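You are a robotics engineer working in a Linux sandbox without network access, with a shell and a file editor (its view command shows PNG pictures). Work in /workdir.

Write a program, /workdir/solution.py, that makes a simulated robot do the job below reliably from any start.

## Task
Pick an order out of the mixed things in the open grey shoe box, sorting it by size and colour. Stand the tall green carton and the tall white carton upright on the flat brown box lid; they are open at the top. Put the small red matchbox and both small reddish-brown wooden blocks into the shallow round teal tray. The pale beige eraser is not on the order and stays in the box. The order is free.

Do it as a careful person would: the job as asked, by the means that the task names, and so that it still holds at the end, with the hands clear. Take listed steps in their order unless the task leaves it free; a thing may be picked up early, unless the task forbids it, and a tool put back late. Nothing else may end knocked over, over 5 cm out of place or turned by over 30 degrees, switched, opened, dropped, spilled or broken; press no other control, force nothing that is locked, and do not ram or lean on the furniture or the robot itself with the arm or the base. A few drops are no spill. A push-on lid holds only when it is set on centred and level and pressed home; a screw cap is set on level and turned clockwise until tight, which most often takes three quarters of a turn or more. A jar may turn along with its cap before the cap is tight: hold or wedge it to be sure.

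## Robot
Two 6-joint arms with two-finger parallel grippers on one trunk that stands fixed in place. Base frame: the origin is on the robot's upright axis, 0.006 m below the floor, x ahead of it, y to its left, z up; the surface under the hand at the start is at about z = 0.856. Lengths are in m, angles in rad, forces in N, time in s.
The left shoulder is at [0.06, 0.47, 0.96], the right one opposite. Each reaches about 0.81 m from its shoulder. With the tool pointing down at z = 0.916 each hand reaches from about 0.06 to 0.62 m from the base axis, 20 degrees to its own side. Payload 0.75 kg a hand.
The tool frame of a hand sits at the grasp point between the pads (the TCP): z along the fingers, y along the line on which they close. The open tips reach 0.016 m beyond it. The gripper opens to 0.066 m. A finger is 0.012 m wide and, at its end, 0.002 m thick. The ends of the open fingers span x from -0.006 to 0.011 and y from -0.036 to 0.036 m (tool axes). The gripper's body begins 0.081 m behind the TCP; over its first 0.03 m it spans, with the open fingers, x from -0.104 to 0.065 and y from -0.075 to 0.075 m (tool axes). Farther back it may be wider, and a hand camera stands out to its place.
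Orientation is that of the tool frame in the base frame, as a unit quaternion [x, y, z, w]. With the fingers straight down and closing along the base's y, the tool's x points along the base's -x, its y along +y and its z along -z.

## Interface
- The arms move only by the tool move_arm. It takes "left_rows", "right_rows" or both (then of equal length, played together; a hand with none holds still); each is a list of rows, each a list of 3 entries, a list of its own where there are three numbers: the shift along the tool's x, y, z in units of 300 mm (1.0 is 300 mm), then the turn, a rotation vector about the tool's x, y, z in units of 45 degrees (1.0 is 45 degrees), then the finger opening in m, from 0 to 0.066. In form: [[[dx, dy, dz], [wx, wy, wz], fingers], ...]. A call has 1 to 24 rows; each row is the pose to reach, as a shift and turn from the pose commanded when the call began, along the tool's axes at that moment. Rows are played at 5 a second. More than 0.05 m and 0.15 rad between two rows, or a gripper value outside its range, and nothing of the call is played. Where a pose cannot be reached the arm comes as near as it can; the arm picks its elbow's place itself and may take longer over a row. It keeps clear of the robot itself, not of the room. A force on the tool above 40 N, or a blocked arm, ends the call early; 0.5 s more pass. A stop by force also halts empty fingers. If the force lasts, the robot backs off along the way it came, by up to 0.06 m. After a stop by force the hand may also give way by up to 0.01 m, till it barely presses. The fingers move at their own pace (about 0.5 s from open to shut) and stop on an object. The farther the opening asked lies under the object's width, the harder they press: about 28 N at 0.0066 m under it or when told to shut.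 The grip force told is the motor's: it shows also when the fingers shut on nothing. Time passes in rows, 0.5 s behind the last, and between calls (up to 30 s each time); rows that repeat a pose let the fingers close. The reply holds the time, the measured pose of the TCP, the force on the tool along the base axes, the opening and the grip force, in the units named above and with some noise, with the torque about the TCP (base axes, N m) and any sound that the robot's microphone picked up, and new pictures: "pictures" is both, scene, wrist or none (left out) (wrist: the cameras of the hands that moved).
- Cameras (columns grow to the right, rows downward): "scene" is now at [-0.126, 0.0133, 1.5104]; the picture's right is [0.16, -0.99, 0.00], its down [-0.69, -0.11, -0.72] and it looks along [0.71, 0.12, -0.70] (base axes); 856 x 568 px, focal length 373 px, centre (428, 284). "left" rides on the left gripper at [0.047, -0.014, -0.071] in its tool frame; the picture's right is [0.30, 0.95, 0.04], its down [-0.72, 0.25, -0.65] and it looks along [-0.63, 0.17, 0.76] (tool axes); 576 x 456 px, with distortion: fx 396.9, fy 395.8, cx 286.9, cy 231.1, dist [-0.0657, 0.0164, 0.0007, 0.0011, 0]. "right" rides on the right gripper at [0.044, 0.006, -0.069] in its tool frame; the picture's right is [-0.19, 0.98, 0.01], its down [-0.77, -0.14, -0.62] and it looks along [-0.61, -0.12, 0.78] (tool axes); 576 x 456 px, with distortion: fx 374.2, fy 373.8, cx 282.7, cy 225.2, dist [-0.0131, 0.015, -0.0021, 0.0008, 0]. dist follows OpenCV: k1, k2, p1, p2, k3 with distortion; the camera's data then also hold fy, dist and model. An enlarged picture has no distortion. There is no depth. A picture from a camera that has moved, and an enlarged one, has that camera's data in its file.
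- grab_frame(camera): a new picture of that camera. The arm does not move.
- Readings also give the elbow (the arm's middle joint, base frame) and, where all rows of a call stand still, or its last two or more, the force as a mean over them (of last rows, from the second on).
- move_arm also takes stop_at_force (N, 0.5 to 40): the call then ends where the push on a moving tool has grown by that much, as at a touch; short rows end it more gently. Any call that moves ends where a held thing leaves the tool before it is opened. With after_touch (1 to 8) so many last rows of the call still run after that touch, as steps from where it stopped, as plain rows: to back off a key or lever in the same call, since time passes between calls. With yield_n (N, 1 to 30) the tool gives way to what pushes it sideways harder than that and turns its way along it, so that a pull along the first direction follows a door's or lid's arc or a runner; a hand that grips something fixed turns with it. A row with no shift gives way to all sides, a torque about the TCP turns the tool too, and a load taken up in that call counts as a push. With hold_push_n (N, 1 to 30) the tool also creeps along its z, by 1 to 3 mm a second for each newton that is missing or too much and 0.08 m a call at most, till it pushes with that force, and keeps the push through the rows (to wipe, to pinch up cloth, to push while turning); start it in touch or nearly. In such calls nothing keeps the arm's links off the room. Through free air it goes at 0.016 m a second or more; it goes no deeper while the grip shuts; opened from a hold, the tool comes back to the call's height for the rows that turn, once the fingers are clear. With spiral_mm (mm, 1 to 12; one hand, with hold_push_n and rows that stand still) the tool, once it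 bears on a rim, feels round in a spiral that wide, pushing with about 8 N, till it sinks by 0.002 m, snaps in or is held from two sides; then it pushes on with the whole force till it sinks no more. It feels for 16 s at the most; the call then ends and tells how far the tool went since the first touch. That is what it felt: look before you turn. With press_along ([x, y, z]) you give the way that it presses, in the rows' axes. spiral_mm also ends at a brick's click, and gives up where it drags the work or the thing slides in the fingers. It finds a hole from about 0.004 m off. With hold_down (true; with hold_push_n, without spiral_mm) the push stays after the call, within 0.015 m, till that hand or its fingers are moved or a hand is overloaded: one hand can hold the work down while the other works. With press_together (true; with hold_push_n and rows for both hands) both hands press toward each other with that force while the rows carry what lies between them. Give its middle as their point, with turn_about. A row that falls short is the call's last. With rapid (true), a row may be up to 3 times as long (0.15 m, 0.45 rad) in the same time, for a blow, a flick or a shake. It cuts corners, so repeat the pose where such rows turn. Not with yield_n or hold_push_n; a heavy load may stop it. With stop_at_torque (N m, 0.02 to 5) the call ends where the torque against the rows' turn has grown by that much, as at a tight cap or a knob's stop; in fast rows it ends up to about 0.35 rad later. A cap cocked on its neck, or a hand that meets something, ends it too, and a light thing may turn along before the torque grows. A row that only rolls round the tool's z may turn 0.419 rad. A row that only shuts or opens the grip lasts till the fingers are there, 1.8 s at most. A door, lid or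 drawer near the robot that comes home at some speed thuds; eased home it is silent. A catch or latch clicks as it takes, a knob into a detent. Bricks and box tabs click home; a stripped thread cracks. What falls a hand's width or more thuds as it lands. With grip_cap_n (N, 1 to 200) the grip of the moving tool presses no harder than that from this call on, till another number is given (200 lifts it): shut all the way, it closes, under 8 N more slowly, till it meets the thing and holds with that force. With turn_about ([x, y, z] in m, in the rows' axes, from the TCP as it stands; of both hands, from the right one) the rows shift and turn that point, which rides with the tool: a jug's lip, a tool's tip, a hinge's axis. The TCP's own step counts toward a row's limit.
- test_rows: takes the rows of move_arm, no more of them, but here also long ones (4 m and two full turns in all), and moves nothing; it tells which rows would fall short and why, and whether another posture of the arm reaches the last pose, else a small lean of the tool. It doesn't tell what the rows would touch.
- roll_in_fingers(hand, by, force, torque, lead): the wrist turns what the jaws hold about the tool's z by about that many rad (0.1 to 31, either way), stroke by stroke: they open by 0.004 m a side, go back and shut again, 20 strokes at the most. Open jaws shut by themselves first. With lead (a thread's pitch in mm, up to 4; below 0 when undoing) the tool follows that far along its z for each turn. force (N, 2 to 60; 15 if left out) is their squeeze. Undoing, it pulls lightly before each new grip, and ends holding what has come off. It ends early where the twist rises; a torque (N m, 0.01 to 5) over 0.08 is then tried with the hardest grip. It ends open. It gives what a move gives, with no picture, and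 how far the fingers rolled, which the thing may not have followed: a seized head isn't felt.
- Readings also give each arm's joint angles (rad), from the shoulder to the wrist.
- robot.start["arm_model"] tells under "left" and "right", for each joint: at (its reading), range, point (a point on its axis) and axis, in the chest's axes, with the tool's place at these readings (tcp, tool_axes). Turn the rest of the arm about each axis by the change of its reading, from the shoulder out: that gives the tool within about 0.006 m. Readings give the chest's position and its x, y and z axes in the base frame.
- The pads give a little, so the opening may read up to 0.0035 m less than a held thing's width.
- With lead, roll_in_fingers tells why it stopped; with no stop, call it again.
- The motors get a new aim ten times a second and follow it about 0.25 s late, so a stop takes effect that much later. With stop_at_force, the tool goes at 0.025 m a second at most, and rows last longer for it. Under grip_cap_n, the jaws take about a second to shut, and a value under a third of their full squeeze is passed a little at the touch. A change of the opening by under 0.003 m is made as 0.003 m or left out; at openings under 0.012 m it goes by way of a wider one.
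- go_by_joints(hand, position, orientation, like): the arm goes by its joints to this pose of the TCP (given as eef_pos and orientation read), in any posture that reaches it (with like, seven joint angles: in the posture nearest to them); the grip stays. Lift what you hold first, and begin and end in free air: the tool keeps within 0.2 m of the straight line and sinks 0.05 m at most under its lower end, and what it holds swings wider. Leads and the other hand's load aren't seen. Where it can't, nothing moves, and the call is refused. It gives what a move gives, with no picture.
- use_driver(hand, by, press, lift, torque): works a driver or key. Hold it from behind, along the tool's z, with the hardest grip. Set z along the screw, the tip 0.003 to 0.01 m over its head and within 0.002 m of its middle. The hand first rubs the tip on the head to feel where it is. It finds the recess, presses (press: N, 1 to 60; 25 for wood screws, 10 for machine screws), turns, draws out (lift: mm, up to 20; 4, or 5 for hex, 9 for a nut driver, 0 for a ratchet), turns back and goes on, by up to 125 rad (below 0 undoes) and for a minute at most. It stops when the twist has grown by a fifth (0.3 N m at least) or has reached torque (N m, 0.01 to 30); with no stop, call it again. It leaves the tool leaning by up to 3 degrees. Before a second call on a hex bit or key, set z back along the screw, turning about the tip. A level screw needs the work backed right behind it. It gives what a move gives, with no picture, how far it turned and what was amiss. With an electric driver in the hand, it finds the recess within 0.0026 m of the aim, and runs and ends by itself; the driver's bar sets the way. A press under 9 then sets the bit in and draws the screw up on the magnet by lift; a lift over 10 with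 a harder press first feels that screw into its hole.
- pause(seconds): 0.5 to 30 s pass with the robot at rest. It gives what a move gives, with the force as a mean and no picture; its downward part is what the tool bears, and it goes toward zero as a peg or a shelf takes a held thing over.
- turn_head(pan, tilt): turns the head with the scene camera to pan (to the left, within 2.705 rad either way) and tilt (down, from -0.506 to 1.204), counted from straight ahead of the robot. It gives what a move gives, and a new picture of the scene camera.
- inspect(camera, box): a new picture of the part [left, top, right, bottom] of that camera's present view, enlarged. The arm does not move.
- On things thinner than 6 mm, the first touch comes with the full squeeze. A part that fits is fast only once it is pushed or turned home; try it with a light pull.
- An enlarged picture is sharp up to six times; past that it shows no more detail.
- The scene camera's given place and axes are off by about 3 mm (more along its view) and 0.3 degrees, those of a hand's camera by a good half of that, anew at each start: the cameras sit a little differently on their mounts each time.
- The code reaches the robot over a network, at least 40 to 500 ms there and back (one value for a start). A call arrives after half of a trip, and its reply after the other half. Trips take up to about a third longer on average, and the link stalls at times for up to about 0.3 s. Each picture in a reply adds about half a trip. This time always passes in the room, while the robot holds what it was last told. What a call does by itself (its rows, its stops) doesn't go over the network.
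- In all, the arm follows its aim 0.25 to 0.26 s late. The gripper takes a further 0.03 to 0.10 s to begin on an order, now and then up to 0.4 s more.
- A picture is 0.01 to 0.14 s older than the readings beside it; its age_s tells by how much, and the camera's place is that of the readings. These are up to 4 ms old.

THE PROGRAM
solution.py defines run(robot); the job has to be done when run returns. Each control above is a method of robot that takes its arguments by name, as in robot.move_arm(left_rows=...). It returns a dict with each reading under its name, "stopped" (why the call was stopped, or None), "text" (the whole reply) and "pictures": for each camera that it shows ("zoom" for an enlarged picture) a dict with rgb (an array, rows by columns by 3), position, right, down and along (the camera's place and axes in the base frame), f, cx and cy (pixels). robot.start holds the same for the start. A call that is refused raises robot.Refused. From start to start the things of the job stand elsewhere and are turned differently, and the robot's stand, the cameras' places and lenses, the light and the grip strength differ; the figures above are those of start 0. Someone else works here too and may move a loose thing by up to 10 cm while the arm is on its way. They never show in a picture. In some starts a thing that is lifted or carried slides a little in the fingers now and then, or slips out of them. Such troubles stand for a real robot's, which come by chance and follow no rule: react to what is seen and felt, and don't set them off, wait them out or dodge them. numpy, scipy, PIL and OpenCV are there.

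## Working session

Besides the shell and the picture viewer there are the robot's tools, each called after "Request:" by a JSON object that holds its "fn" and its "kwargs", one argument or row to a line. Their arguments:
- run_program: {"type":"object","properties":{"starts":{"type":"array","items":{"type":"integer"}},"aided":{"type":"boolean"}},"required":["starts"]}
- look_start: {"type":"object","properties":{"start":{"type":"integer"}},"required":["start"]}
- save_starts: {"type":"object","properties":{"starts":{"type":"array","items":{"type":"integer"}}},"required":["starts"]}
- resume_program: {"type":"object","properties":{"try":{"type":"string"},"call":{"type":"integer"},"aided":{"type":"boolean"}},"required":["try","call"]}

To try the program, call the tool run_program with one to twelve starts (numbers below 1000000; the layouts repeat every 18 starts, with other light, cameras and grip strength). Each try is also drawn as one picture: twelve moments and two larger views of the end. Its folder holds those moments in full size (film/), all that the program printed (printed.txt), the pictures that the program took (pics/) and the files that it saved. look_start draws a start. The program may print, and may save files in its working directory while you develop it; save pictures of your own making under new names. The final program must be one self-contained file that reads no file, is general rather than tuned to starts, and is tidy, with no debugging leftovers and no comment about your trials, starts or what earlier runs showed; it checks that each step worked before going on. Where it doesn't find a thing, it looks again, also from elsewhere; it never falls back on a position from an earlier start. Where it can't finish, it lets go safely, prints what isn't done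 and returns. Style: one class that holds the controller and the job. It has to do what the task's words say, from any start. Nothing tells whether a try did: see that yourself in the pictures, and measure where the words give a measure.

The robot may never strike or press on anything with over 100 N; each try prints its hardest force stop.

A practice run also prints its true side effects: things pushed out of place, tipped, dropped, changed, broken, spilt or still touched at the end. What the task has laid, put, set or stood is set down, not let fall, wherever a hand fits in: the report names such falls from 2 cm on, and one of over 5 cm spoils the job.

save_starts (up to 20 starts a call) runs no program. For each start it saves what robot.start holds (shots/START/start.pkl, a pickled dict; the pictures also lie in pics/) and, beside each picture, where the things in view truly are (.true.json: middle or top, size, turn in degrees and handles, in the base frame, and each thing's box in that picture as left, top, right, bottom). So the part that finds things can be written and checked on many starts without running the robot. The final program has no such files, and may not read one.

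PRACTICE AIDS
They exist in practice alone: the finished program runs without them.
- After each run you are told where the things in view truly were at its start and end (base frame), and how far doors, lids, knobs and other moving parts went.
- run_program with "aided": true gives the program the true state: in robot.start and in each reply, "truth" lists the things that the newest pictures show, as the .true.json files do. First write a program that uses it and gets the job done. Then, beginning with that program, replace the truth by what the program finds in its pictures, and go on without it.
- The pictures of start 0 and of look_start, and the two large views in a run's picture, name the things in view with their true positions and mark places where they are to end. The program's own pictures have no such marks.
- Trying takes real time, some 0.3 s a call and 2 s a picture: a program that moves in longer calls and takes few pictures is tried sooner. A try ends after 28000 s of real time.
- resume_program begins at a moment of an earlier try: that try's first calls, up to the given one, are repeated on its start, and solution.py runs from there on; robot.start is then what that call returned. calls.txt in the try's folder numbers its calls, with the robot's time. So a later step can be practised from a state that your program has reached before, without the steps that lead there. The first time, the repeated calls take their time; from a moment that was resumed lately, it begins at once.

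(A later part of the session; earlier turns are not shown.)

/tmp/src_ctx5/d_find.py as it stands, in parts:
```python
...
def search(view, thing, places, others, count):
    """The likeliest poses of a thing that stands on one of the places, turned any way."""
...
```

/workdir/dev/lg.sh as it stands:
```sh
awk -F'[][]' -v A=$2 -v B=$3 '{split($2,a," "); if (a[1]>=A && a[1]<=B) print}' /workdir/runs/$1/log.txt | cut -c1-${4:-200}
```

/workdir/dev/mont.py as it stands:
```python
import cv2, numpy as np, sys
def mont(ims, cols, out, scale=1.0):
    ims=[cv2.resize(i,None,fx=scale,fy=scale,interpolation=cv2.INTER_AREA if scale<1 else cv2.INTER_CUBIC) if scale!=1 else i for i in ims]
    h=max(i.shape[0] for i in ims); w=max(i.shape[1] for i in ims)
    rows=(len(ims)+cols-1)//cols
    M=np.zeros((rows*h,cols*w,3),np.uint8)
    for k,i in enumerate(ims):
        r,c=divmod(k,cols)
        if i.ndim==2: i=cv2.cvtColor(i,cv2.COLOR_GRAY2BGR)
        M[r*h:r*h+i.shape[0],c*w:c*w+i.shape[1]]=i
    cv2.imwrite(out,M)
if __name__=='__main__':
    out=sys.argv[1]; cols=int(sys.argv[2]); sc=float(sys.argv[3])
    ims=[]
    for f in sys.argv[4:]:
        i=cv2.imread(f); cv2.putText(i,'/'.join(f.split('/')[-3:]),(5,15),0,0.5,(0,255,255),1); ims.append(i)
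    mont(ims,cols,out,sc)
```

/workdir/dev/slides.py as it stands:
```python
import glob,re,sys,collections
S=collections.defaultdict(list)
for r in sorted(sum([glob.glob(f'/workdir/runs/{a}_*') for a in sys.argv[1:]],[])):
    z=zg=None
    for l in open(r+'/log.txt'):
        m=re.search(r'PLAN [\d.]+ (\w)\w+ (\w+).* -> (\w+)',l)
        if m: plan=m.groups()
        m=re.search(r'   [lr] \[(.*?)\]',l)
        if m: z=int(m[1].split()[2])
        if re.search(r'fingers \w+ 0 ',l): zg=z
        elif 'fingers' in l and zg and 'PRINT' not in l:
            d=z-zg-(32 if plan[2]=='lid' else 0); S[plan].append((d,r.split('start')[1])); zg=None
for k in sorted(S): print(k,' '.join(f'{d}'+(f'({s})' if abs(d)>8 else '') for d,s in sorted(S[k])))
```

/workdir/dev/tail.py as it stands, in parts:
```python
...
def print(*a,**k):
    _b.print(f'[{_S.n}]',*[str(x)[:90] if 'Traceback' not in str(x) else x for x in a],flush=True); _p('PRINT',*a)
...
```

View /tmp/m.jpg

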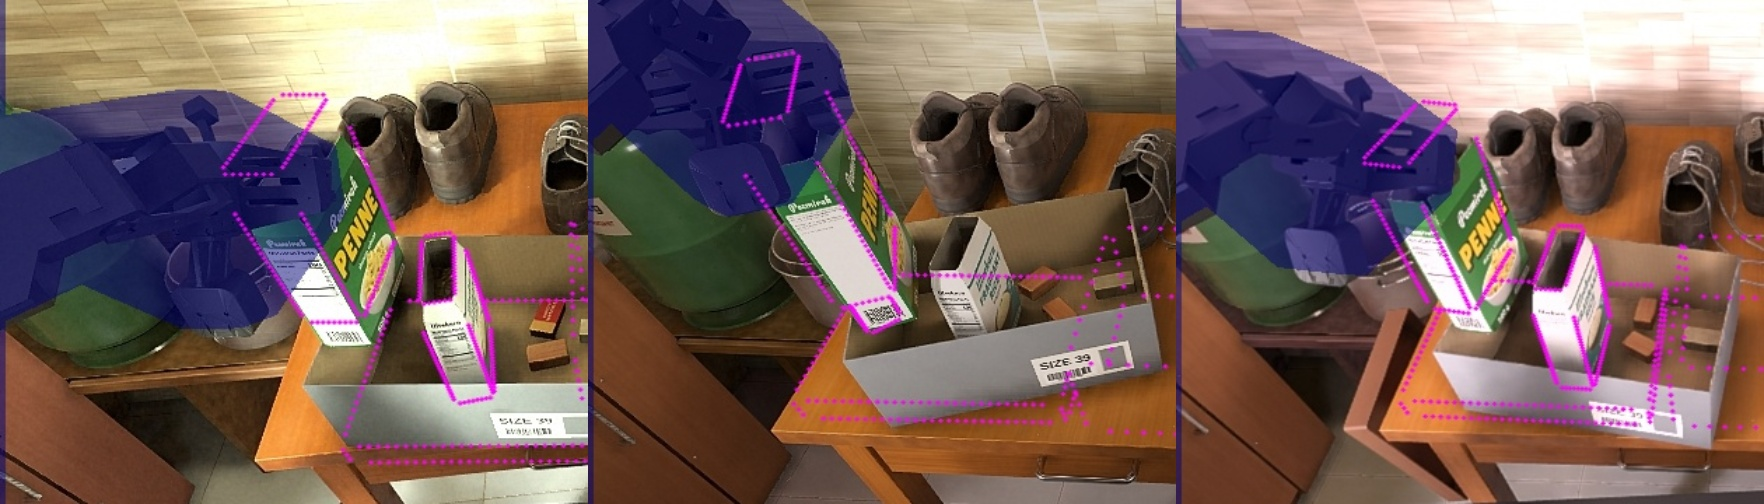

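```bash
cd /workdir
cat src/b_things.py src/c_vision.py
```

```text
# ---------------------------------------------------------------- the things

HOLDERS = ("box", "lid", "tray")
CARTONS = ("green carton", "white carton")
SMALL, SMALL_COUNT = ("matchbox", "block"), 3
WALL, FLOOR = 0.003, 0.004
USUAL_SIZE = {
    "box": (0.2205, 0.3205, 0.12), "lid": (0.209, 0.309, 0.0355), "tray": (0.208, 0.208, 0.021),
    "green carton": (0.121, 0.056, 0.191), "white carton": (0.115, 0.0482, 0.17),
    "matchbox": (0.053, 0.03, 0.014), "block": (0.05, 0.03, 0.02), "eraser": (0.055, 0.028, 0.02)}
# A carton bulges between its corners, and above its shoulder the flaps lean in toward the mouth.
CARTON_SHOULDER = (0.985, 0.937, 0.86)
CARTON_MOUTH = {"green carton": (0.92, 0.805, 1.015), "white carton": (0.88, 0.71, 1.012)}


def new_thing(name, position, yaw=0.0, size=None):
    """A thing with the middle of its foot at `position`."""
    return Record(name=name, position=np.array(position, float), axes=turn("Z", yaw),
                  size=np.array(USUAL_SIZE[name] if size is None else size, float), match=0.0)


def changed(record, **fields):
    return Record(**{**vars(record), **fields})


def yaw_of(thing):
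    return np.arctan2(thing.axes[..., 1, 0], thing.axes[..., 0, 0])


def displacement(thing, other):
    """How far a thing lies from another pose of itself, a turn counted at its ends."""
    skew = 0 if thing.name == "tray" else abs(np.sin(yaw_of(thing) - yaw_of(other)))
    return norm(thing.position - other.position) + skew * thing.size[0] / 2


def ordered(things):
    """Those of the small things that are on the order."""
    return [thing for thing in things if thing.name in SMALL]


def top_of(thing):
    return thing.position[2] + thing.size[2]


def within(thing, points):
    """Points in a thing's own frame."""
    return (points - thing.position) @ thing.axes


def grid(*ranges):
    return np.array(list(itertools.product(*ranges)), float)


def ring(along, across, height):
    return np.array([[along, across, 2 * height], [-along, across, 2 * height],
                     [-along, -across, 2 * height], [along, -across, 2 * height]]) / 2


def points_of(thing, shares):
    """Points that are given as shares of a thing's size, in the base frame."""
    return carry(shares * thing.size, thing.position, thing.axes)


def corners(thing):
    return points_of(thing, np.r_[ring(1, 1, 0), ring(1, 1, 1)])


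def margin(holder, points):
    """How far points lie inside the outline of the box, the lid or the tray, seen from above."""
    local = within(holder, points)[..., :2]
    if holder.name == "tray":
        return holder.size[0] / 2 - norm(local)
    return (holder.size[:2] / 2 - abs(local)).min(-1)


def on_table(points, things):
    """Which points lie outside the box, the lid and the tray, seen from above."""
    return np.all([margin(thing, points) < -0.005 for thing in things if thing.name in HOLDERS], axis=0)


def solids(*things):
    """The cuboids that make up things, each as middle, axes and half size."""
    cuboids = []
    for thing in things:
        length, width, height = thing.size
        parts = [([0, 0, height / 2], thing.size)]
        if thing.name == "box":
            parts = [([way * (length - WALL) / 2, 0, height / 2], [WALL, width, height]) for way in (1, -1)]
            parts += [([0, way * (width - WALL) / 2, height / 2], [length, WALL, height]) for way in (1, -1)]
        elif thing.name == "tray":
            parts = []
        elif thing.name in CARTONS:
            parts = [([0, 0, 0.46 * height], thing.size * [1, 1, 0.92]),
                     ([0, 0, height / 2], thing.size * CARTON_MOUTH[thing.name])]
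        cuboids += [(thing.position + thing.axes @ at, thing.axes, np.array(size) / 2) for at, size in parts]
    return cuboids


def beyond(*offsets):
    """Distance from a body, given the offsets from its faces; below zero inside it."""
    outside = np.sqrt(sum(np.maximum(offset, 0) ** 2 for offset in offsets))
    return outside + np.minimum(functools.reduce(np.maximum, offsets), 0)


def gaps(points, cuboids):
    """Distance of each point from the nearest of the cuboids."""
    result = np.ones(points.shape[:-1])
    for middle, axes, half in cuboids:
        result = np.minimum(result, beyond(*np.moveaxis(abs((points - middle) @ axes) - half, -1, 0)))
    return result


def hidden(eye, points, cuboids):
    """Which points have one of the cuboids between them and the eye."""
    result = np.zeros(len(points), bool)
    reach = 1 - 0.004 / norm(points - eye)
    for middle, axes, half in cuboids:
        start, run = (eye - middle) @ axes, (points - eye) @ axes + 1e-12
        near, far = np.sort([(-half + 0.0005 - start) / run, (half - 0.0005 - start) / run], axis=0)
        result |= np.maximum(near.max(-1), 0) < np.minimum(far.min(-1), reach)
    return result


def facing(thing, eye):
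    """Which of the four sides of a thing are turned toward the eye."""
    x, y, _ = within(thing, eye) / thing.size
    return np.array([y, -x, -y, x]) > 0.5


def outline(thing, eye, count):
    """About `count` strokes along the edges that a thing shows: point pairs, as shares of its size."""
    size, seen = thing.size, facing(thing, eye)
    foot, shoulder, top, lines = ring(1, 1, 0), ring(1, 1, 1), ring(1, 1, 1), []
    if thing.name == "tray":
        angles = np.linspace(0, 2 * np.pi, count + 1)
        rim = np.c_[np.cos(angles) / 2, np.sin(angles) / 2, np.ones(count + 1)]
        rim[(rim * (within(thing, eye) / size - rim))[:, :2].sum(-1) > 0, 2] = 0.2
        lines = list(zip(rim, rim[1:]))
    else:
        if thing.name == "box":
            top -= np.sign(top) * WALL / size * np.c_[seen[[3, 1, 1, 3]], seen[[0, 0, 2, 2]], [0] * 4]
            floor = ring(*(1 - 2 * WALL / size[:2]), FLOOR / size[2])
            lines += list(zip(floor, floor + 0.95 * UP)) + list(zip(floor, np.roll(floor, 1, axis=0)))
        elif thing.name in CARTONS:
            shoulder, top = ring(*CARTON_SHOULDER), ring(*CARTON_MOUTH[thing.name])
            foot = shoulder * [1, 1, 0]
        for side in range(4):
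            lines.append((top[side], top[side - 3]))
            if seen[side]:
                lines.append((foot[side], foot[side - 3]))
            if seen[side] or seen[side - 1]:
                lines.append((foot[side], shoulder[side]))
    lengths = np.array([norm((end - start) * size) for start, end in lines])
    strokes = []
    for (start, end), number in zip(lines, np.maximum(1, np.rint(count * lengths / lengths.sum()))):
        shares = (np.arange(number)[:, None] + [0.5, 0.55]) / number
        strokes.append(start + (0.05 + 0.9 * shares.reshape(-1, 1)) * (end - start))
    return np.concatenate(strokes)


def patches(thing, eye):
    """Points at which a thing shows its own colour, as shares of its size."""
    steps = np.linspace(-0.4, 0.4, 5)
    top = grid(steps, steps, [1]) * ([0.8, 0.8, 0.2] if thing.name == "tray" else 1)
    if thing.name not in ("box", "lid") + CARTONS:
        return top
    foot = ring(0.97, 0.92, 0) if thing.name in CARTONS else ring(1, 1, 0)
    heights = (0.82, 0.87, 0.92) if thing.name in CARTONS else (0.3, 0.6, 0.85)
    sides = [foot[side] + (0.5 + step) * (foot[side - 3] - foot[side]) + height * UP
             for side in np.flatnonzero(facing(thing, eye)) for step, height in grid(steps, heights)]
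    return np.reshape(sides + list(top) * (thing.name == "lid"), (-1, 3))



# ---------------------------------------------------------------- pictures

EDGE_BINS = 16


def make_view(picture):
    """A picture without distortion, as brightness and two hues, with maps of its edges."""
    rgb, f = picture["rgb"], picture["f"]
    centre = np.array([picture["cx"], picture["cy"]]) - 0.5
    if picture.get("dist") is not None:
        lens = np.array([[f, 0, centre[0]], [0, picture.get("fy", f), centre[1]], [0, 0, 1]])
        ideal = np.array([[f, 0, centre[0]], [0, f, centre[1]], [0, 0, 1]])
        maps = cv2.initUndistortRectifyMap(lens, np.array(picture["dist"], float), None, ideal,
                                           rgb.shape[1::-1], cv2.CV_32FC1)
        rgb = cv2.remap(rgb, *maps, cv2.INTER_LINEAR, borderMode=cv2.BORDER_REPLICATE)
    red, green, blue = cv2.split(np.log(cv2.GaussianBlur(rgb.astype(np.float32), (0, 0), 1.5) + 8))
    lab = cv2.cvtColor(cv2.GaussianBlur(rgb.astype(np.float32) / 255, (0, 0), 0.9), cv2.COLOR_RGB2Lab)
    lab *= np.float32([1, 1.5, 1.5]) / (cv2.blur(lab[..., 0], (15, 15)) + 30)[..., None]
    axes = Rotation.from_matrix(np.c_[picture["right"], picture["down"], picture["along"]])
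    usable = np.zeros(rgb.shape[:2], np.uint8)
    usable[4:-4, 4:-4] = 1
    return Record(rgb=rgb, lab=lab, colour=np.dstack([(red + green + blue) / 3, red - green, green - blue]),
                  f=f, centre=centre, eye=np.array(picture["position"], float), axes=axes.as_matrix(),
                  usable=usable, edge_gap=edge_gaps(lab), masks={})


def edge_gaps(lab):
    """For each direction, how far each pixel is from the nearest edge that runs that way, in thirds."""
    dx, dy = (cv2.Sobel(lab, cv2.CV_32F, a, 1 - a) / 8 for a in (1, 0))
    xx, yy, xy = (dx * dx).sum(-1), (dy * dy).sum(-1), (dx * dy).sum(-1)
    across = np.arctan2(2 * xy, xx - yy) / 2
    strength = 1e4 * np.sqrt(np.hypot(2 * xy, xx - yy))
    least = max(70.0, 2.5 * float(np.percentile(strength, 30)))
    edges = cv2.Canny((strength * np.cos(across)).astype(np.int16),
                      (strength * np.sin(across)).astype(np.int16), least, 2 * least, L2gradient=True)
    bins = (across / np.pi + 0.5) * EDGE_BINS
    maps = []
    for index in range(EDGE_BINS):
        alike = abs((bins - index + EDGE_BINS / 2) % EDGE_BINS - EDGE_BINS / 2) < 1.3
        distances = cv2.distanceTransform(np.uint8(~(alike & (edges > 0))), cv2.DIST_L2, 3)
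        maps.append(cv2.convertScaleAbs(distances, alpha=3))
    return np.array(maps)


def project(view, points, eye=None, axes=None):
    """Pixels of points, for the view's own camera pose or for other poses of that camera."""
    eye, axes = (view.eye, view.axes) if eye is None else (eye, axes)
    local = (points - eye[..., None, :]) @ axes
    return local[..., :2] / np.maximum(local[..., 2:], 1e-3) * view.f + view.centre


def unproject(view, pixels, height):
    """Where the rays through these pixels reach a height."""
    rays = np.c_[(np.atleast_2d(pixels) - view.centre) / view.f, np.ones(np.size(pixels) // 2)]
    rays = rays @ view.axes.T
    return view.eye + rays * (height - view.eye[2]) / np.minimum(rays[:, 2:], -1e-3)


def cells(view, pixels):
    """Row and column indices of pixels, held inside the picture."""
    rows, columns = view.usable.shape
    return (np.clip(pixels[..., 1] + 0.5, 0, rows - 1).astype(int),
            np.clip(pixels[..., 0] + 0.5, 0, columns - 1).astype(int))


def shows(view, points):
    """Which points lie in the usable part of a picture."""
    return view.usable[cells(view, project(view, points))] > 0


def silhouette(view, points, grown=0):
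    """Mask of the convex outline of those points that lie before the camera, grown by some pixels."""
    mask = np.zeros_like(view.usable)
    points = points[(points - view.eye) @ view.axes[:, 2] > 0.004]
    if len(points):
        hull = cv2.convexHull(np.int32(np.rint(project(view, points))))
        cv2.fillConvexPoly(mask, hull, 1)
        cv2.polylines(mask, [hull], True, 1, 1 + 2 * grown)
    return mask > 0


def edge_score(view, strokes, tolerance):
    """Share of the strokes (pairs of pixels along a model's edges) that lie on like edges."""
    start, run = strokes[..., 0::2, :], strokes[..., 1::2, :] - strokes[..., 0::2, :]
    bins = np.rint(np.arctan2(run[..., 1], run[..., 0]) / np.pi * EDGE_BINS).astype(int) % EDGE_BINS
    at = cells(view, start)
    match = 1 / (1 + (view.edge_gap[(bins,) + at] / (3.0 * tolerance)) ** 2)
    return np.where(view.usable[at], match, 0.3).sum(-1) / max(match.shape[-1], 10)


def stroke_slopes(draw, guess):
    """Pixels and normals of the strokes, and how each parameter shifts them along the normals."""
    strokes = draw(guess + np.r_[np.zeros((1, len(guess))), 1e-3 * np.eye(len(guess))])
    start, run = strokes[:, 0::2], strokes[0, 1::2] - strokes[0, 0::2]
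    normals = unit(run[:, ::-1] * [1, -1])
    return start[0], normals, ((start[1:] - start[0]) * normals).sum(-1).T / 1e-3


def nearest_edges(view, pixels, normals, radius):
    """Offset along each normal to the best edge within the radius, and how clear that edge is."""
    offsets = np.arange(-radius - 1.5, radius + 1.6, 0.5)
    across = pixels[:, None] + offsets[:, None] * normals[:, None]
    profile = sum(cv2.remap(view.lab, np.float32(across + step * normals[:, None, ::-1] * [1, -1]), None,
                            cv2.INTER_LINEAR, borderMode=cv2.BORDER_REPLICATE) for step in (-2, 0, 2))
    slope = norm(profile[:, 4:] - profile[:, :-4]) / 6
    before, middle, after, offsets = slope[:, :-2], slope[:, 1:-1], slope[:, 2:], offsets[3:-3]
    peaks = middle * ((middle >= before) & (middle > after))
    best = np.arange(len(pixels)), (peaks / (1 + (offsets / radius) ** 2)).argmax(1)
    shift = 0.25 * (after - before)[best] / np.maximum((2 * middle - before - after)[best], 1e-6)
    clear = np.clip(peaks[best] / 0.02, 0, 1) ** 2 * view.usable[cells(view, pixels)]
    return offsets[best[1]] + np.clip(shift, -0.5, 0.5), clear


def polish(sketches, guess):
    """Pulls the strokes onto the nearest edges; gives the parameters and their covariance."""
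    for radius in (4, 3, 3, 2, 2):
        parts = []
        for view, draw in sketches:
            pixels, normals, slopes = stroke_slopes(draw, guess)
            parts.append((slopes, *nearest_edges(view, pixels, normals, radius)))
        slopes, offsets, clear = (np.concatenate(column) for column in zip(*parts))
        step = np.zeros(len(guess))
        for _ in range(3):
            weights = 0.25 * clear / (1 + ((offsets - slopes @ step) / (0.4 * radius)) ** 2)
            covariance = np.linalg.inv(slopes.T @ (slopes * weights[:, None]) + np.eye(len(guess)))
            step = covariance @ (slopes.T @ (weights * offsets) - guess)
        guess = guess + step
    return guess, covariance


def fit(sketches, tries):
    """The best values of six parameters, each scaled to be about -1 to 1 beforehand.

    Each sketch is a view and a function that draws the strokes in it for rows of parameters.
    """
    def score(rows, tolerance):
        edges = [edge_score(view, draw(rows), tolerance) for view, draw in sketches]
        return np.mean(edges, axis=0) - 0.004 * (rows ** 2).sum(-1)

    random = np.random.default_rng(0)
    slopes = np.concatenate([stroke_slopes(draw, np.zeros(6))[2] for _, draw in sketches])
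    metric = slopes.T @ slopes / len(slopes)
    rows = np.r_[np.zeros((1, 6)), random.normal(size=(tries, 6))]
    scale = np.clip(np.sqrt(np.trace(metric)) / 3, 3, 24)
    while True:
        ranked = rows[np.argsort(-score(rows, max(0.6 * scale, 1.5)))[:400]]
        kept = []
        while len(ranked) and len(kept) < 16:
            kept.append(ranked[0])
            apart = ranked - ranked[0]
            ranked = ranked[((apart @ metric) * apart).sum(-1) > scale ** 2]
        if scale < 2:
            break
        spread = np.linalg.cholesky(np.linalg.inv(4 * np.eye(6) + 3 * metric / scale ** 2))
        around = np.repeat(kept, 70, axis=0)
        rows = np.r_[kept, around + random.normal(size=around.shape) @ spread.T]
        scale *= 0.72
    polished = [polish(sketches, row) for row in kept[:5]]
    return polished[score(np.array([row for row, _ in polished]), 1.5).argmax()]
```

```bash
cd /workdir && cat src/d_find.py; cat dev/lib.py | head -60; bash dev/lg.sh 023_start2015 44 70 200
```

```text
# ---------------------------------------------------------------- finding things

# The least and the most brightness, redness and yellowness of each thing, as logarithms.
COLOURS = {
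    "box": ((4.3, -0.2, -0.25), (6, 0.15, 0.2)), "lid": ((3.3, 0.16, 0.13), (5.3, 0.56, 0.6)),
    "tray": ((3.3, -3, -0.3), (6, -0.5, 0.35)), "green carton": ((3, -3, 0.36), (6, -0.15, 3)),
    "white carton": ((4.7, -0.15, -0.2), (6, 0.12, 0.22))}
SEEN, WELL_SEEN = 0.6, 0.72
SMALL_DOUBT, CARTON_DOUBT = (0.001, 0.037, 0.015), (0.001, 0.04, 0.035)


def coloured(view, name):
    """Mask of the pixels that have the colour of a thing."""
    if name not in view.masks:
        low, high = COLOURS[name]
        view.masks[name] = ((view.colour > low) & (view.colour < high)).all(-1)
    return view.masks[name]


def in_sight(view, thing, shares, others, group=1):
    """Those of a thing's points, or groups of points, that no thing hides."""
    cuboids = solids(*others) + (solids(thing) if thing.name == "box" else [])
    return shares[np.repeat(~hidden(view.eye, points_of(thing, shares[::group]), cuboids), group)]


def strokes_of(view, thing, others, count):
    return in_sight(view, thing, outline(thing, view.eye, count), others, 2)


def likeness(view, thing, strokes, spots, tolerance):
    """How well a picture bears out one pose of a thing or many, from 0 to 1, by edges and colour."""
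    at = cells(view, project(view, points_of(thing, spots)))
    colour = (np.where(view.usable[at], coloured(view, thing.name)[at], 0.5).sum(-1) + 0.5) / (len(spots) + 1)
    distance = np.median(norm(thing.position + thing.size[2] * UP - view.eye))
    edges = edge_score(view, project(view, points_of(thing, strokes)), max(1.5, tolerance * view.f / distance))
    return (2 * edges + colour) / 3


def match_of(view, thing, others):
    spots = in_sight(view, thing, patches(thing, view.eye), others)
    return likeness(view, thing, strokes_of(view, thing, others, 120), spots, 0.0013)


def refine(views, thing, others, doubt=(0.001, 0.003, 0.003)):
    """A thing fitted to some pictures; in doubt are also its level, its scale and how slender it is."""
    step = min(0.008, thing.size.max() / 16)
    ray = thing.position + thing.size[2] * UP - views[0].eye

    def varied(rows):
        x, y, yaw, rise, scale, stretch = np.moveaxis(rows * [step, step, 0.08, *doubt], -1, 0)[..., None]
        slide = (rise + (scale + stretch) * thing.size[2]) * ray / ray[2] * [1, 1, 0]
        return changed(thing, position=thing.position + np.concatenate([x, y, rise], -1) + slide,
                       axes=turn("Z", yaw_of(thing) + yaw[..., 0]),
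                       size=thing.size * (1 + scale + stretch * [-1, -1, 1])[..., None, :])

    def sketch(view, strokes):
        return view, lambda rows: project(view, points_of(varied(rows), strokes))

    outlines = [strokes_of(view, thing, others, 150 if thing.size.max() > 0.1 else 50) for view in views]
    outlines = [strokes[np.repeat(shows(view, points_of(thing, strokes[::2])), 2)]
                for view, strokes in zip(views, outlines)]
    sketches = [sketch(view, strokes) for view, strokes in zip(views, outlines) if len(strokes) > 20]
    if not sketches:
        return changed(thing, match=0.0)
    result = varied(fit(sketches, 800)[0])
    result.size = result.size[0]
    result.match = match_of(views[0], result, others) * has_room(result, others)
    return result


def has_room(thing, others):
    """Whether a thing, in one pose or many, stands clear of the others."""
    spine = np.c_[[-0.25, 0, 0.25], np.zeros(3), np.full(3, 0.5)]
    return gaps(points_of(thing, spine), solids(*others)).min(-1) > 0.35 * thing.size.min()


def search(view, thing, places, others, count):
    """The likeliest poses of a thing that stands on one of the places, turned any way."""
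    places = places[shows(view, places + thing.size[2] * UP)]
    if not len(places):
        return []
    step = thing.size[:2].max() / 16
    walls = [other for other in others if other.name == "box" and thing.name in CARTONS]
    poses = []
    for yaw in [0] if thing.name == "tray" else np.arange(-0.5, 0.5, 1 / 24) * np.pi:
        trials = changed(thing, position=places, axes=turn("Z", yaw))
        model = changed(trials, position=places.mean(0))
        scores = likeness(view, trials, strokes_of(view, model, walls, 60), patches(model, view.eye), 0.6 * step)
        poses.append(np.c_[places, np.full(len(places), yaw), scores][has_room(trials, others)])
    poses, found = np.concatenate(poses), []
    while len(poses) and len(found) < count:
        best = poses[poses[:, 4].argmax()]
        found.append(changed(thing, position=best[:3], axes=turn("Z", best[3])))
        poses = poses[(norm(poses[:, :2] - best[:2]) > 3 * step) | (abs(np.sin(poses[:, 3] - best[3])) > 0.4)]
    return found


def places_around(middle, reach, thing):
    """A level grid of places within reach (along x and y) of the middle, fine enough for a thing."""
    step = thing.size[:2].max() / 16
    return middle + grid(*[np.arange(-span, span, step) for span in reach], [0])


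def best_of(things):
    return max(things, key=lambda thing: thing.match)


def find(view, thing, places, others, **doubt):
    """The best fit of a thing on one of the places; its match tells whether it is there."""
    guesses = search(view, thing, places, others, 3)
    return best_of([changed(thing, match=0.0)] + [refine([view], guess, others, **doubt) for guess in guesses])


def mark_small(view, ground, is_table):
    """Sets the colours of the small things apart from that of the ground on which they lie."""
    usual = np.median(view.colour[cells(view, project(view, ground))], axis=0)
    light, red, yellow = np.moveaxis(view.colour - usual, -1, 0)
    reddish = (red - 0.3 * np.minimum(yellow, 0) > 0.085) & (view.colour[..., 1] > 0.1)
    if is_table:
        # The table is as red as the blocks, so there the outline has to tell.
        reddish = 0.68 * (view.colour[..., 1] > 0.3)
    view.masks.update(dict.fromkeys(SMALL, reddish), eraser=(red < -0.03) & (light > 0.1))


def sorted_by_colour(view, thing, others):
    """A small thing refitted as the matchbox if its top has two colours, and otherwise as a block."""
    steps = np.linspace(-0.36, 0.36, 9)
    _, red, yellow = view.colour[cells(view, project(view, points_of(thing, grid(steps, steps / 2, [1]))))].T
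    name = "matchbox" if np.ptp(np.percentile(red - yellow, [8, 92])) > 0.22 else "block"
    if name == thing.name or thing.size[2] > thing.size[1]:
        return thing
    height = USUAL_SIZE[name][2]
    top = unproject(view, project(view, points_of(thing, UP[None])), thing.position[2] + height)[0]
    other = new_thing(name, top - height * UP, yaw_of(thing))
    return changed(refine([view], other, others, SMALL_DOUBT), match=thing.match)


def find_small(view, places, others, names=SMALL, most=SMALL_COUNT):
    """The small things that lie on these places, on whichever face."""
    tops = places + 0.017 * UP
    open_to_view = shows(view, tops) & ~hidden(view.eye, tops, solids(*others))
    places, tops, found = places[open_to_view], tops[open_to_view], []
    if len(places) < 30:
        return found
    mark_small(view, places, on_table(places[0], others))
    width = max(2, int(0.006 * view.f / np.median(norm(tops - view.eye))))
    core = cv2.erode((coloured(view, names[0]) > 0) & view.usable, np.ones((width, width)))
    while len(found) < most:
        for thing in others + found:
            if thing.size.max() < 0.1:
                core[silhouette(view, corners(thing), width // 2)] = 0
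        near = cv2.dilate(core, np.ones((4 * width, 4 * width))) > 0
        spots, best = places[near[cells(view, project(view, tops))]], None
        for face in ([0, 1, 2], [0, 2, 1], [1, 2, 0]):
            shapes = [new_thing(name, places[0], size=np.array(USUAL_SIZE[name])[face]) for name in names]
            fitted = best_of(find(view, shape, spots, others + found, doubt=SMALL_DOUBT) for shape in shapes)
            if best is None or fitted.match > max(best.match + 0.08, WELL_SEEN):
                best = fitted
            if best.match > WELL_SEEN:
                break
        if best.match < SEEN:
            break
        found.append(sorted_by_colour(view, best, others + found) if best.name in SMALL else best)
    return found


def find_again(view, thing, others):
    """A thing as a close view shows it: in its place, unless it fits clearly better nearby."""
    places = places_around(thing.position, (0.06, 0.06), thing)
    if thing.name in SMALL:
        shown = shows(view, places)
        mark_small(view, places[shown] if shown.any() else places, on_table(thing.position, others))
    else:
        # In the hand's shadow a carton's colour tells nothing.
        view.masks[thing.name] = np.full(view.usable.shape, 0.5)
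    seen, rival = refine([view], thing, others), find(view, thing, places, others)
    return rival if rival.match > seen.match + 0.08 else seen


def align(view, pivot, covariance, landmarks, others):
    """Shifts a hand's camera, and turns it about the pivot, until the landmarks fit its picture.

    Gives the view so moved, that shift and turn, their covariance, and how well the edges fit.
    """
    strokes = np.concatenate([
        points_of(thing, strokes_of(view, thing, [other for other in landmarks + others if other is not thing],
                                    int(500 * thing.size[:2].mean()))) for thing in landmarks])
    strokes = strokes[np.repeat((abs(project(view, strokes[::2]) - view.centre) < view.centre + 20).all(-1), 2)]
    if shows(view, strokes[::2]).sum() < 15:
        return view, np.zeros(6), covariance, 0.0
    spread = np.linalg.cholesky(covariance)

    def camera(rows):
        steps = rows @ spread.T
        turns = spin(steps[..., 3:])
        return pivot + steps[..., :3] + turns @ (view.eye - pivot), turns @ view.axes

    values, rest = fit([(view, lambda rows: project(view, strokes, *camera(rows)))], 3000)
    moved = changed(view, **dict(zip(("eye", "axes"), camera(values))))
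    strokes = strokes[np.repeat(shows(moved, strokes[::2]), 2)]
    return moved, spread @ values, spread @ rest @ spread.T, edge_score(moved, project(moved, strokes), 1.5)


import sys,glob,pickle,json,time; sys.path.insert(0,'/workdir/dev')
for _f in sorted(glob.glob('/workdir/src/*.py')): exec(compile(open(_f).read(),_f,'exec'))
from mont import mont
from plan0 import things as true_things
np.set_printoptions(precision=1,suppress=True,linewidth=220)
NM={'pasta box':'green carton','fragrant rice box':'white carton','shoe box':'box','box lid':'lid','matchbox':'matchbox','cedar block':'block','suede eraser':'eraser','teal lid':'tray'}
def conv(o):
    n=NM.get(o['name'])
    if n is None: return None
    if n=='tray': return new_thing(n,np.array(o['top'])-[0,0,.004],0)
    p=[*o['centre'][:2],o['foot_top_z'][0]]; y=np.radians(o.get('yaw',0))
    if n=='box': return new_thing(n,p,y+np.pi/2)
    if n=='lid': return new_thing(n,p,y+np.pi/2)
    return new_thing(n,p,y,o['size'])
def truth(s): return [t for t in map(conv,true_things(s)) if t]+([new_thing('matchbox',[.286,-.209,.858],np.radians(-92),[.05,.028,.013])] if s%18==17 else [])
def named(T,n): return [t for t in T if t.name==n][0]
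def dots(im,st,col=(255,0,255)):
    for a in st[0::2]:
        if abs(a).max()<3000: cv2.circle(im,(int(a[0]*16),int(a[1]*16)),16,col,-1,cv2.LINE_AA,4)
def bgr(v):
    im=v.rgb[...,::-1].copy(); im[v.usable==0]=im[v.usable==0]//2+np.uint8([60,0,0]); return im
def label(im,t): cv2.putText(im,t,(5,20),0,.6,(0,255,255),2); return im
def err(a,t):
    dy=(np.degrees(yaw_of(a)-yaw_of(t))+90)%180-90
    return f"{a.name[:5]:5s} {a.match:.2f} d{np.round((a.position-t.position)*1000).astype(int)} {dy:4.0f} s{np.round((a.size-t.size)*1000).astype(int)}"
def show(im,v,ts,col=(255,0,255)):
    for t in ts: dots(im,project(v,points_of(t,strokes_of(v,t,[o for o in ts if o is not t],150 if t.size.max()>.1 else 50))),col)
    return im

def fake(s):
    st=pickle.load(open(f'/workdir/shots/{s}/start.pkl','rb'))
    me=OrderPicker(Record(start=st,Refused=ValueError)); T=truth(s)
    me.things={t.name:t for t in T if t.name in HOLDERS+CARTONS}; me.small=[t for t in T if t.name not in me.things]
    for t in T: t.match=.9
    return me
def load(f):
    d=pickle.load(open(f,'rb')); A=d['axes']
    v=make_view(dict(rgb=cv2.imdecode(d['png'],1),f=d['f'],cx=d['centre'][0]+.5,cy=d['centre'][1]+.5,position=d['eye'],right=A[:,0],down=A[:,1],along=A[:,2]))
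    v.usable=cv2.imdecode(d['usable'],0); return v,Record(**d)
def mm(x): return np.rint(np.asarray(x)*1000).astype(int)
def desc(t): return f'{t.name}{mm(t.position)} y{np.degrees(yaw_of(t)):.0f} s{mm(t.size)} m{t.match:.2f}'
[ 45 102] anchor left [ 2  0 -6] 
[ 46 102] around False 0.87 0.91 0.85 0.76 0.69
[ 46 102] PLAN 2.2 left green carton g1.4 w55/66 [180   0  66] off[-10   0 158] back[-57   0  88] -> lid[349 220 886] tw0
[ 50 120]   align [ 0  1  0 -6 -2  0] 0.78
[ 50 120] again green carton[346 -60 856] y-20 s[118  55 194] m0.77 shift [-1 -1  0]
[ 51 122]   l [ 292  -41 1089] lag [ 0 -1  3] F [-1  0  4] M -0.02 w 66
[ 52 124]   l [ 300  -44 1072] lag [0 0 0] F [ 0 -1  7] M -0.12 w 66
[ 53 125]   l [ 309  -46 1058] lag [0 0 0] F [ 0 -2  6] M -0.05 w 66
[ 54 127]   l [ 317  -50 1041] lag [-1  0 -2] F [-4 12  0] M -0.09 w 66
[ 55 129]   l [ 326  -53 1027] lag [-1  0 -1] F [-5 16  0] M -0.09 w 66
[ 56 130]   l [ 336  -56 1013] lag [0 0 0] F [-6 17  1] M -0.1 w 66
[ 57 132]   fingers left 0 0.0522 19.6
[ 58 134]   l [ 337  -54 1060] lag [ 1  2 17] F [ 1 -1 -7] M 0.23 w 53
[ 59 135] TEXT ['stopped in row 1 (left hand): the held thing left the tool; the commanded pose is now the measured one'] [[1.34, 0.42, 1.39, -1.21, 0.94, -1.46]]
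[ 60 136] anchor left [  1  -2 -28] 
[ 61 136] anchor right [ 2  0 -6] 
[ 62 139]   l [ 329  -44 1168] lag [0 1 3] F [  3  -9 -10] M 0.21 w 2
[ 62 139] PRINT Setback: the green carton has slipped out of the fingers
[ 64 146] TEXT ['heard: thud', 'stopped in row 8 (left hand): the held thing left the tool; the commanded pose is now the measured one'] [[1.19, 0.22, 1.26, -0.96, 1.09, -1.31]]
[ 65 147] anchor left [  1  -4 -15] 
[ 66 148] anchor right [ 2  0 -6] 
[ 66 148] PRINT Setback: the left arm stopped: stopped in row 8 (left hand): the held thing left the tool; the commanded pose is now the measured one
[ 66 148] PLAN 2.5 left green carton g1.6 w55/66 [180   0  66] off[-10   0 143] back[-67   0 103] -> lid[349 220 886] tw0
[ 68 154]   align [ 0  0  0 -3  0  3] 0.80
[ 68 154] again green carton[367 -44 856] y-4 s[118  55 194] m0.65 shift [21 16  0]
[ 68 154] PRINT Setback: the green carton is not where it was
```

```bash
cd /workdir && python dev/slides.py 013 014 015 016 017 018 023; cat > dev/t22.py <<'E'
import glob,re,collections
S=collections.defaultdict(list)
for r in sorted(glob.glob('/workdir/runs/01[4-8]_*')+glob.glob('/workdir/runs/02[3-9]_*')):
    L=open(r+'/log.txt').read().split('\n')
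    for i,l in enumerate(L):
        m=re.search(r'PLAN [\d.]+ (\w)\w+ (\w+).* -> (\w+)',l)
        if m: plan=m.groups()
        if re.search(r'fingers \w+ 0 ',l) and plan[1] in('green','white'):
            m=re.search(r'lag \[(.*?)\] F \[(.*?)\]',L[i+1])
            if m: S[plan].append((int(m[1].split()[2]),int(m[2].split()[2])))
for k in sorted(S): print(k,' '.join(f'{a}/{b}' for a,b in sorted(S[k])))
E
python dev/t22.py
```

```text
('l', 'green', 'lid') -34(2033) -32(2015) -5 -5 -4 -4 -4 -4 -4 -4 -3 -3 -3 -3 -3 -3 -3 -3 -3 -3 -2 -2 -2 -2 -2 -2 -2 -2 -2 -2 -2 -1 -1 -1 -1 0 0 1 1 1 2 3 4 4 4 5 9(1012) 52(2006) 60(2014) 65(2030)
('l', 'white', 'lid') -6 -5 -5 -5 -4 -4 -4 -4 -4 -4 -4 -4 -4 -3 -3 -3 -3 -3 -3 -3 -3 -3 -2 -2 -2 -2 -2 -2 -2 -2 -2 -2 -2 -1 -1 0 0 1 3 3 8
('r', 'block', 'DRAG') -43(2033)
('r', 'block', 'tray') -5 -5 -5 -4 -4 -4 -4 -4 -4 -3 -3 -3 -3 -3 -3 -3 -3 -3 -3 -3 -2 -2 -2 -2 -2 -2 -2 -2 -2 -2 -2 -2 -2 -2 -2 -2 -2 -2 -2 -2 -2 -1 -1 -1 -1 -1 -1 -1 -1 -1 -1 -1 -1 0 0 0 0 0 0 0 0 0 0 0 0 0 0 1 1 1 1 1 1 1 1 1 2 2 3 3 3 4 5 6 8 9(2015) 142(77) 144(72) 144(77) 144(81) 145(81) 146(87) 147(81) 148(82)
('r', 'green', 'lid') -3
('r', 'matchbox', 'tray') -4 -3 -3 -3 -3 -2 -2 -2 -2 -2 -2 -2 -2 -2 -2 -2 -2 -1 -1 -1 -1 -1 0 0 0 0 0 0 0 0 0 0 0 0 1 1 1 1 2 3 3 4 4 4 145(72) 146(82) 147(72)
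('r', 'white', 'box') -4 -3 -3 -3 -3 -2 -2 -2 -2 -2 -2 -2 -1 -1 -1 -1 -1 -1 0 1 1 5 22(1012) 25(82)
('r', 'white', 'lid') -4 -1 0
('l', 'green', 'lid') -5/-15 -3/-16 -3/-14 -2/-18 -2/-17 -2/-17 -2/-16 -2/-15 -2/-15 -2/-14 -2/-14 -2/-14 -2/-14 -2/-13 -2/-12 -2/-12 -1/-17 -1/-16 -1/-16 -1/-16 -1/-16 -1/-16 -1/-15 -1/-15 -1/-13 -1/-13 -1/-11 0/-15 0/-14 0/-13 0/-13 0/-13 0/-12 0/-11 0/-10 0/-9 1/-15 1/-15 1/-15 1/-14 1/-14 1/-14 1/-14 2/-15 2/-15 2/-15 2/-10 8/-10 10/0 14/-9 17/-7
('l', 'white', 'lid') -5/-16 -5/-15 -5/-15 -4/-16 -4/-16 -4/-15 -4/-15 -4/-15 -3/-16 -3/-16 -3/-16 -3/-15 -3/-15 -2/-16 -2/-15 -2/-15 -2/-15 -2/-15 -2/-15 -2/-14 -2/-14 -1/-17 -1/-16 -1/-14 -1/-13 0/-16 0/-16 0/-16 0/-15 0/-15 0/-13 1/-16 1/-11 1/-6 2/-13 3/-10 3/-5 4/-13 4/-13 5/-13 5/-12
('r', 'green', 'lid') -1/-13
('r', 'white', 'box') -5/-15 -5/-14 -5/-12 -5/-12 -4/-16 -4/-12 -4/-12 -3/-17 -3/-16 -3/-14 -3/-14 -3/-12 -3/-11 -3/-7 -2/-16 -2/-15 -2/-13 -2/-12 -2/-12 -2/-8 -1/-13 0/-17 0/-10 4/-10
('r', 'white', 'lid') -5/-18 -4/-16 -3/-16
```

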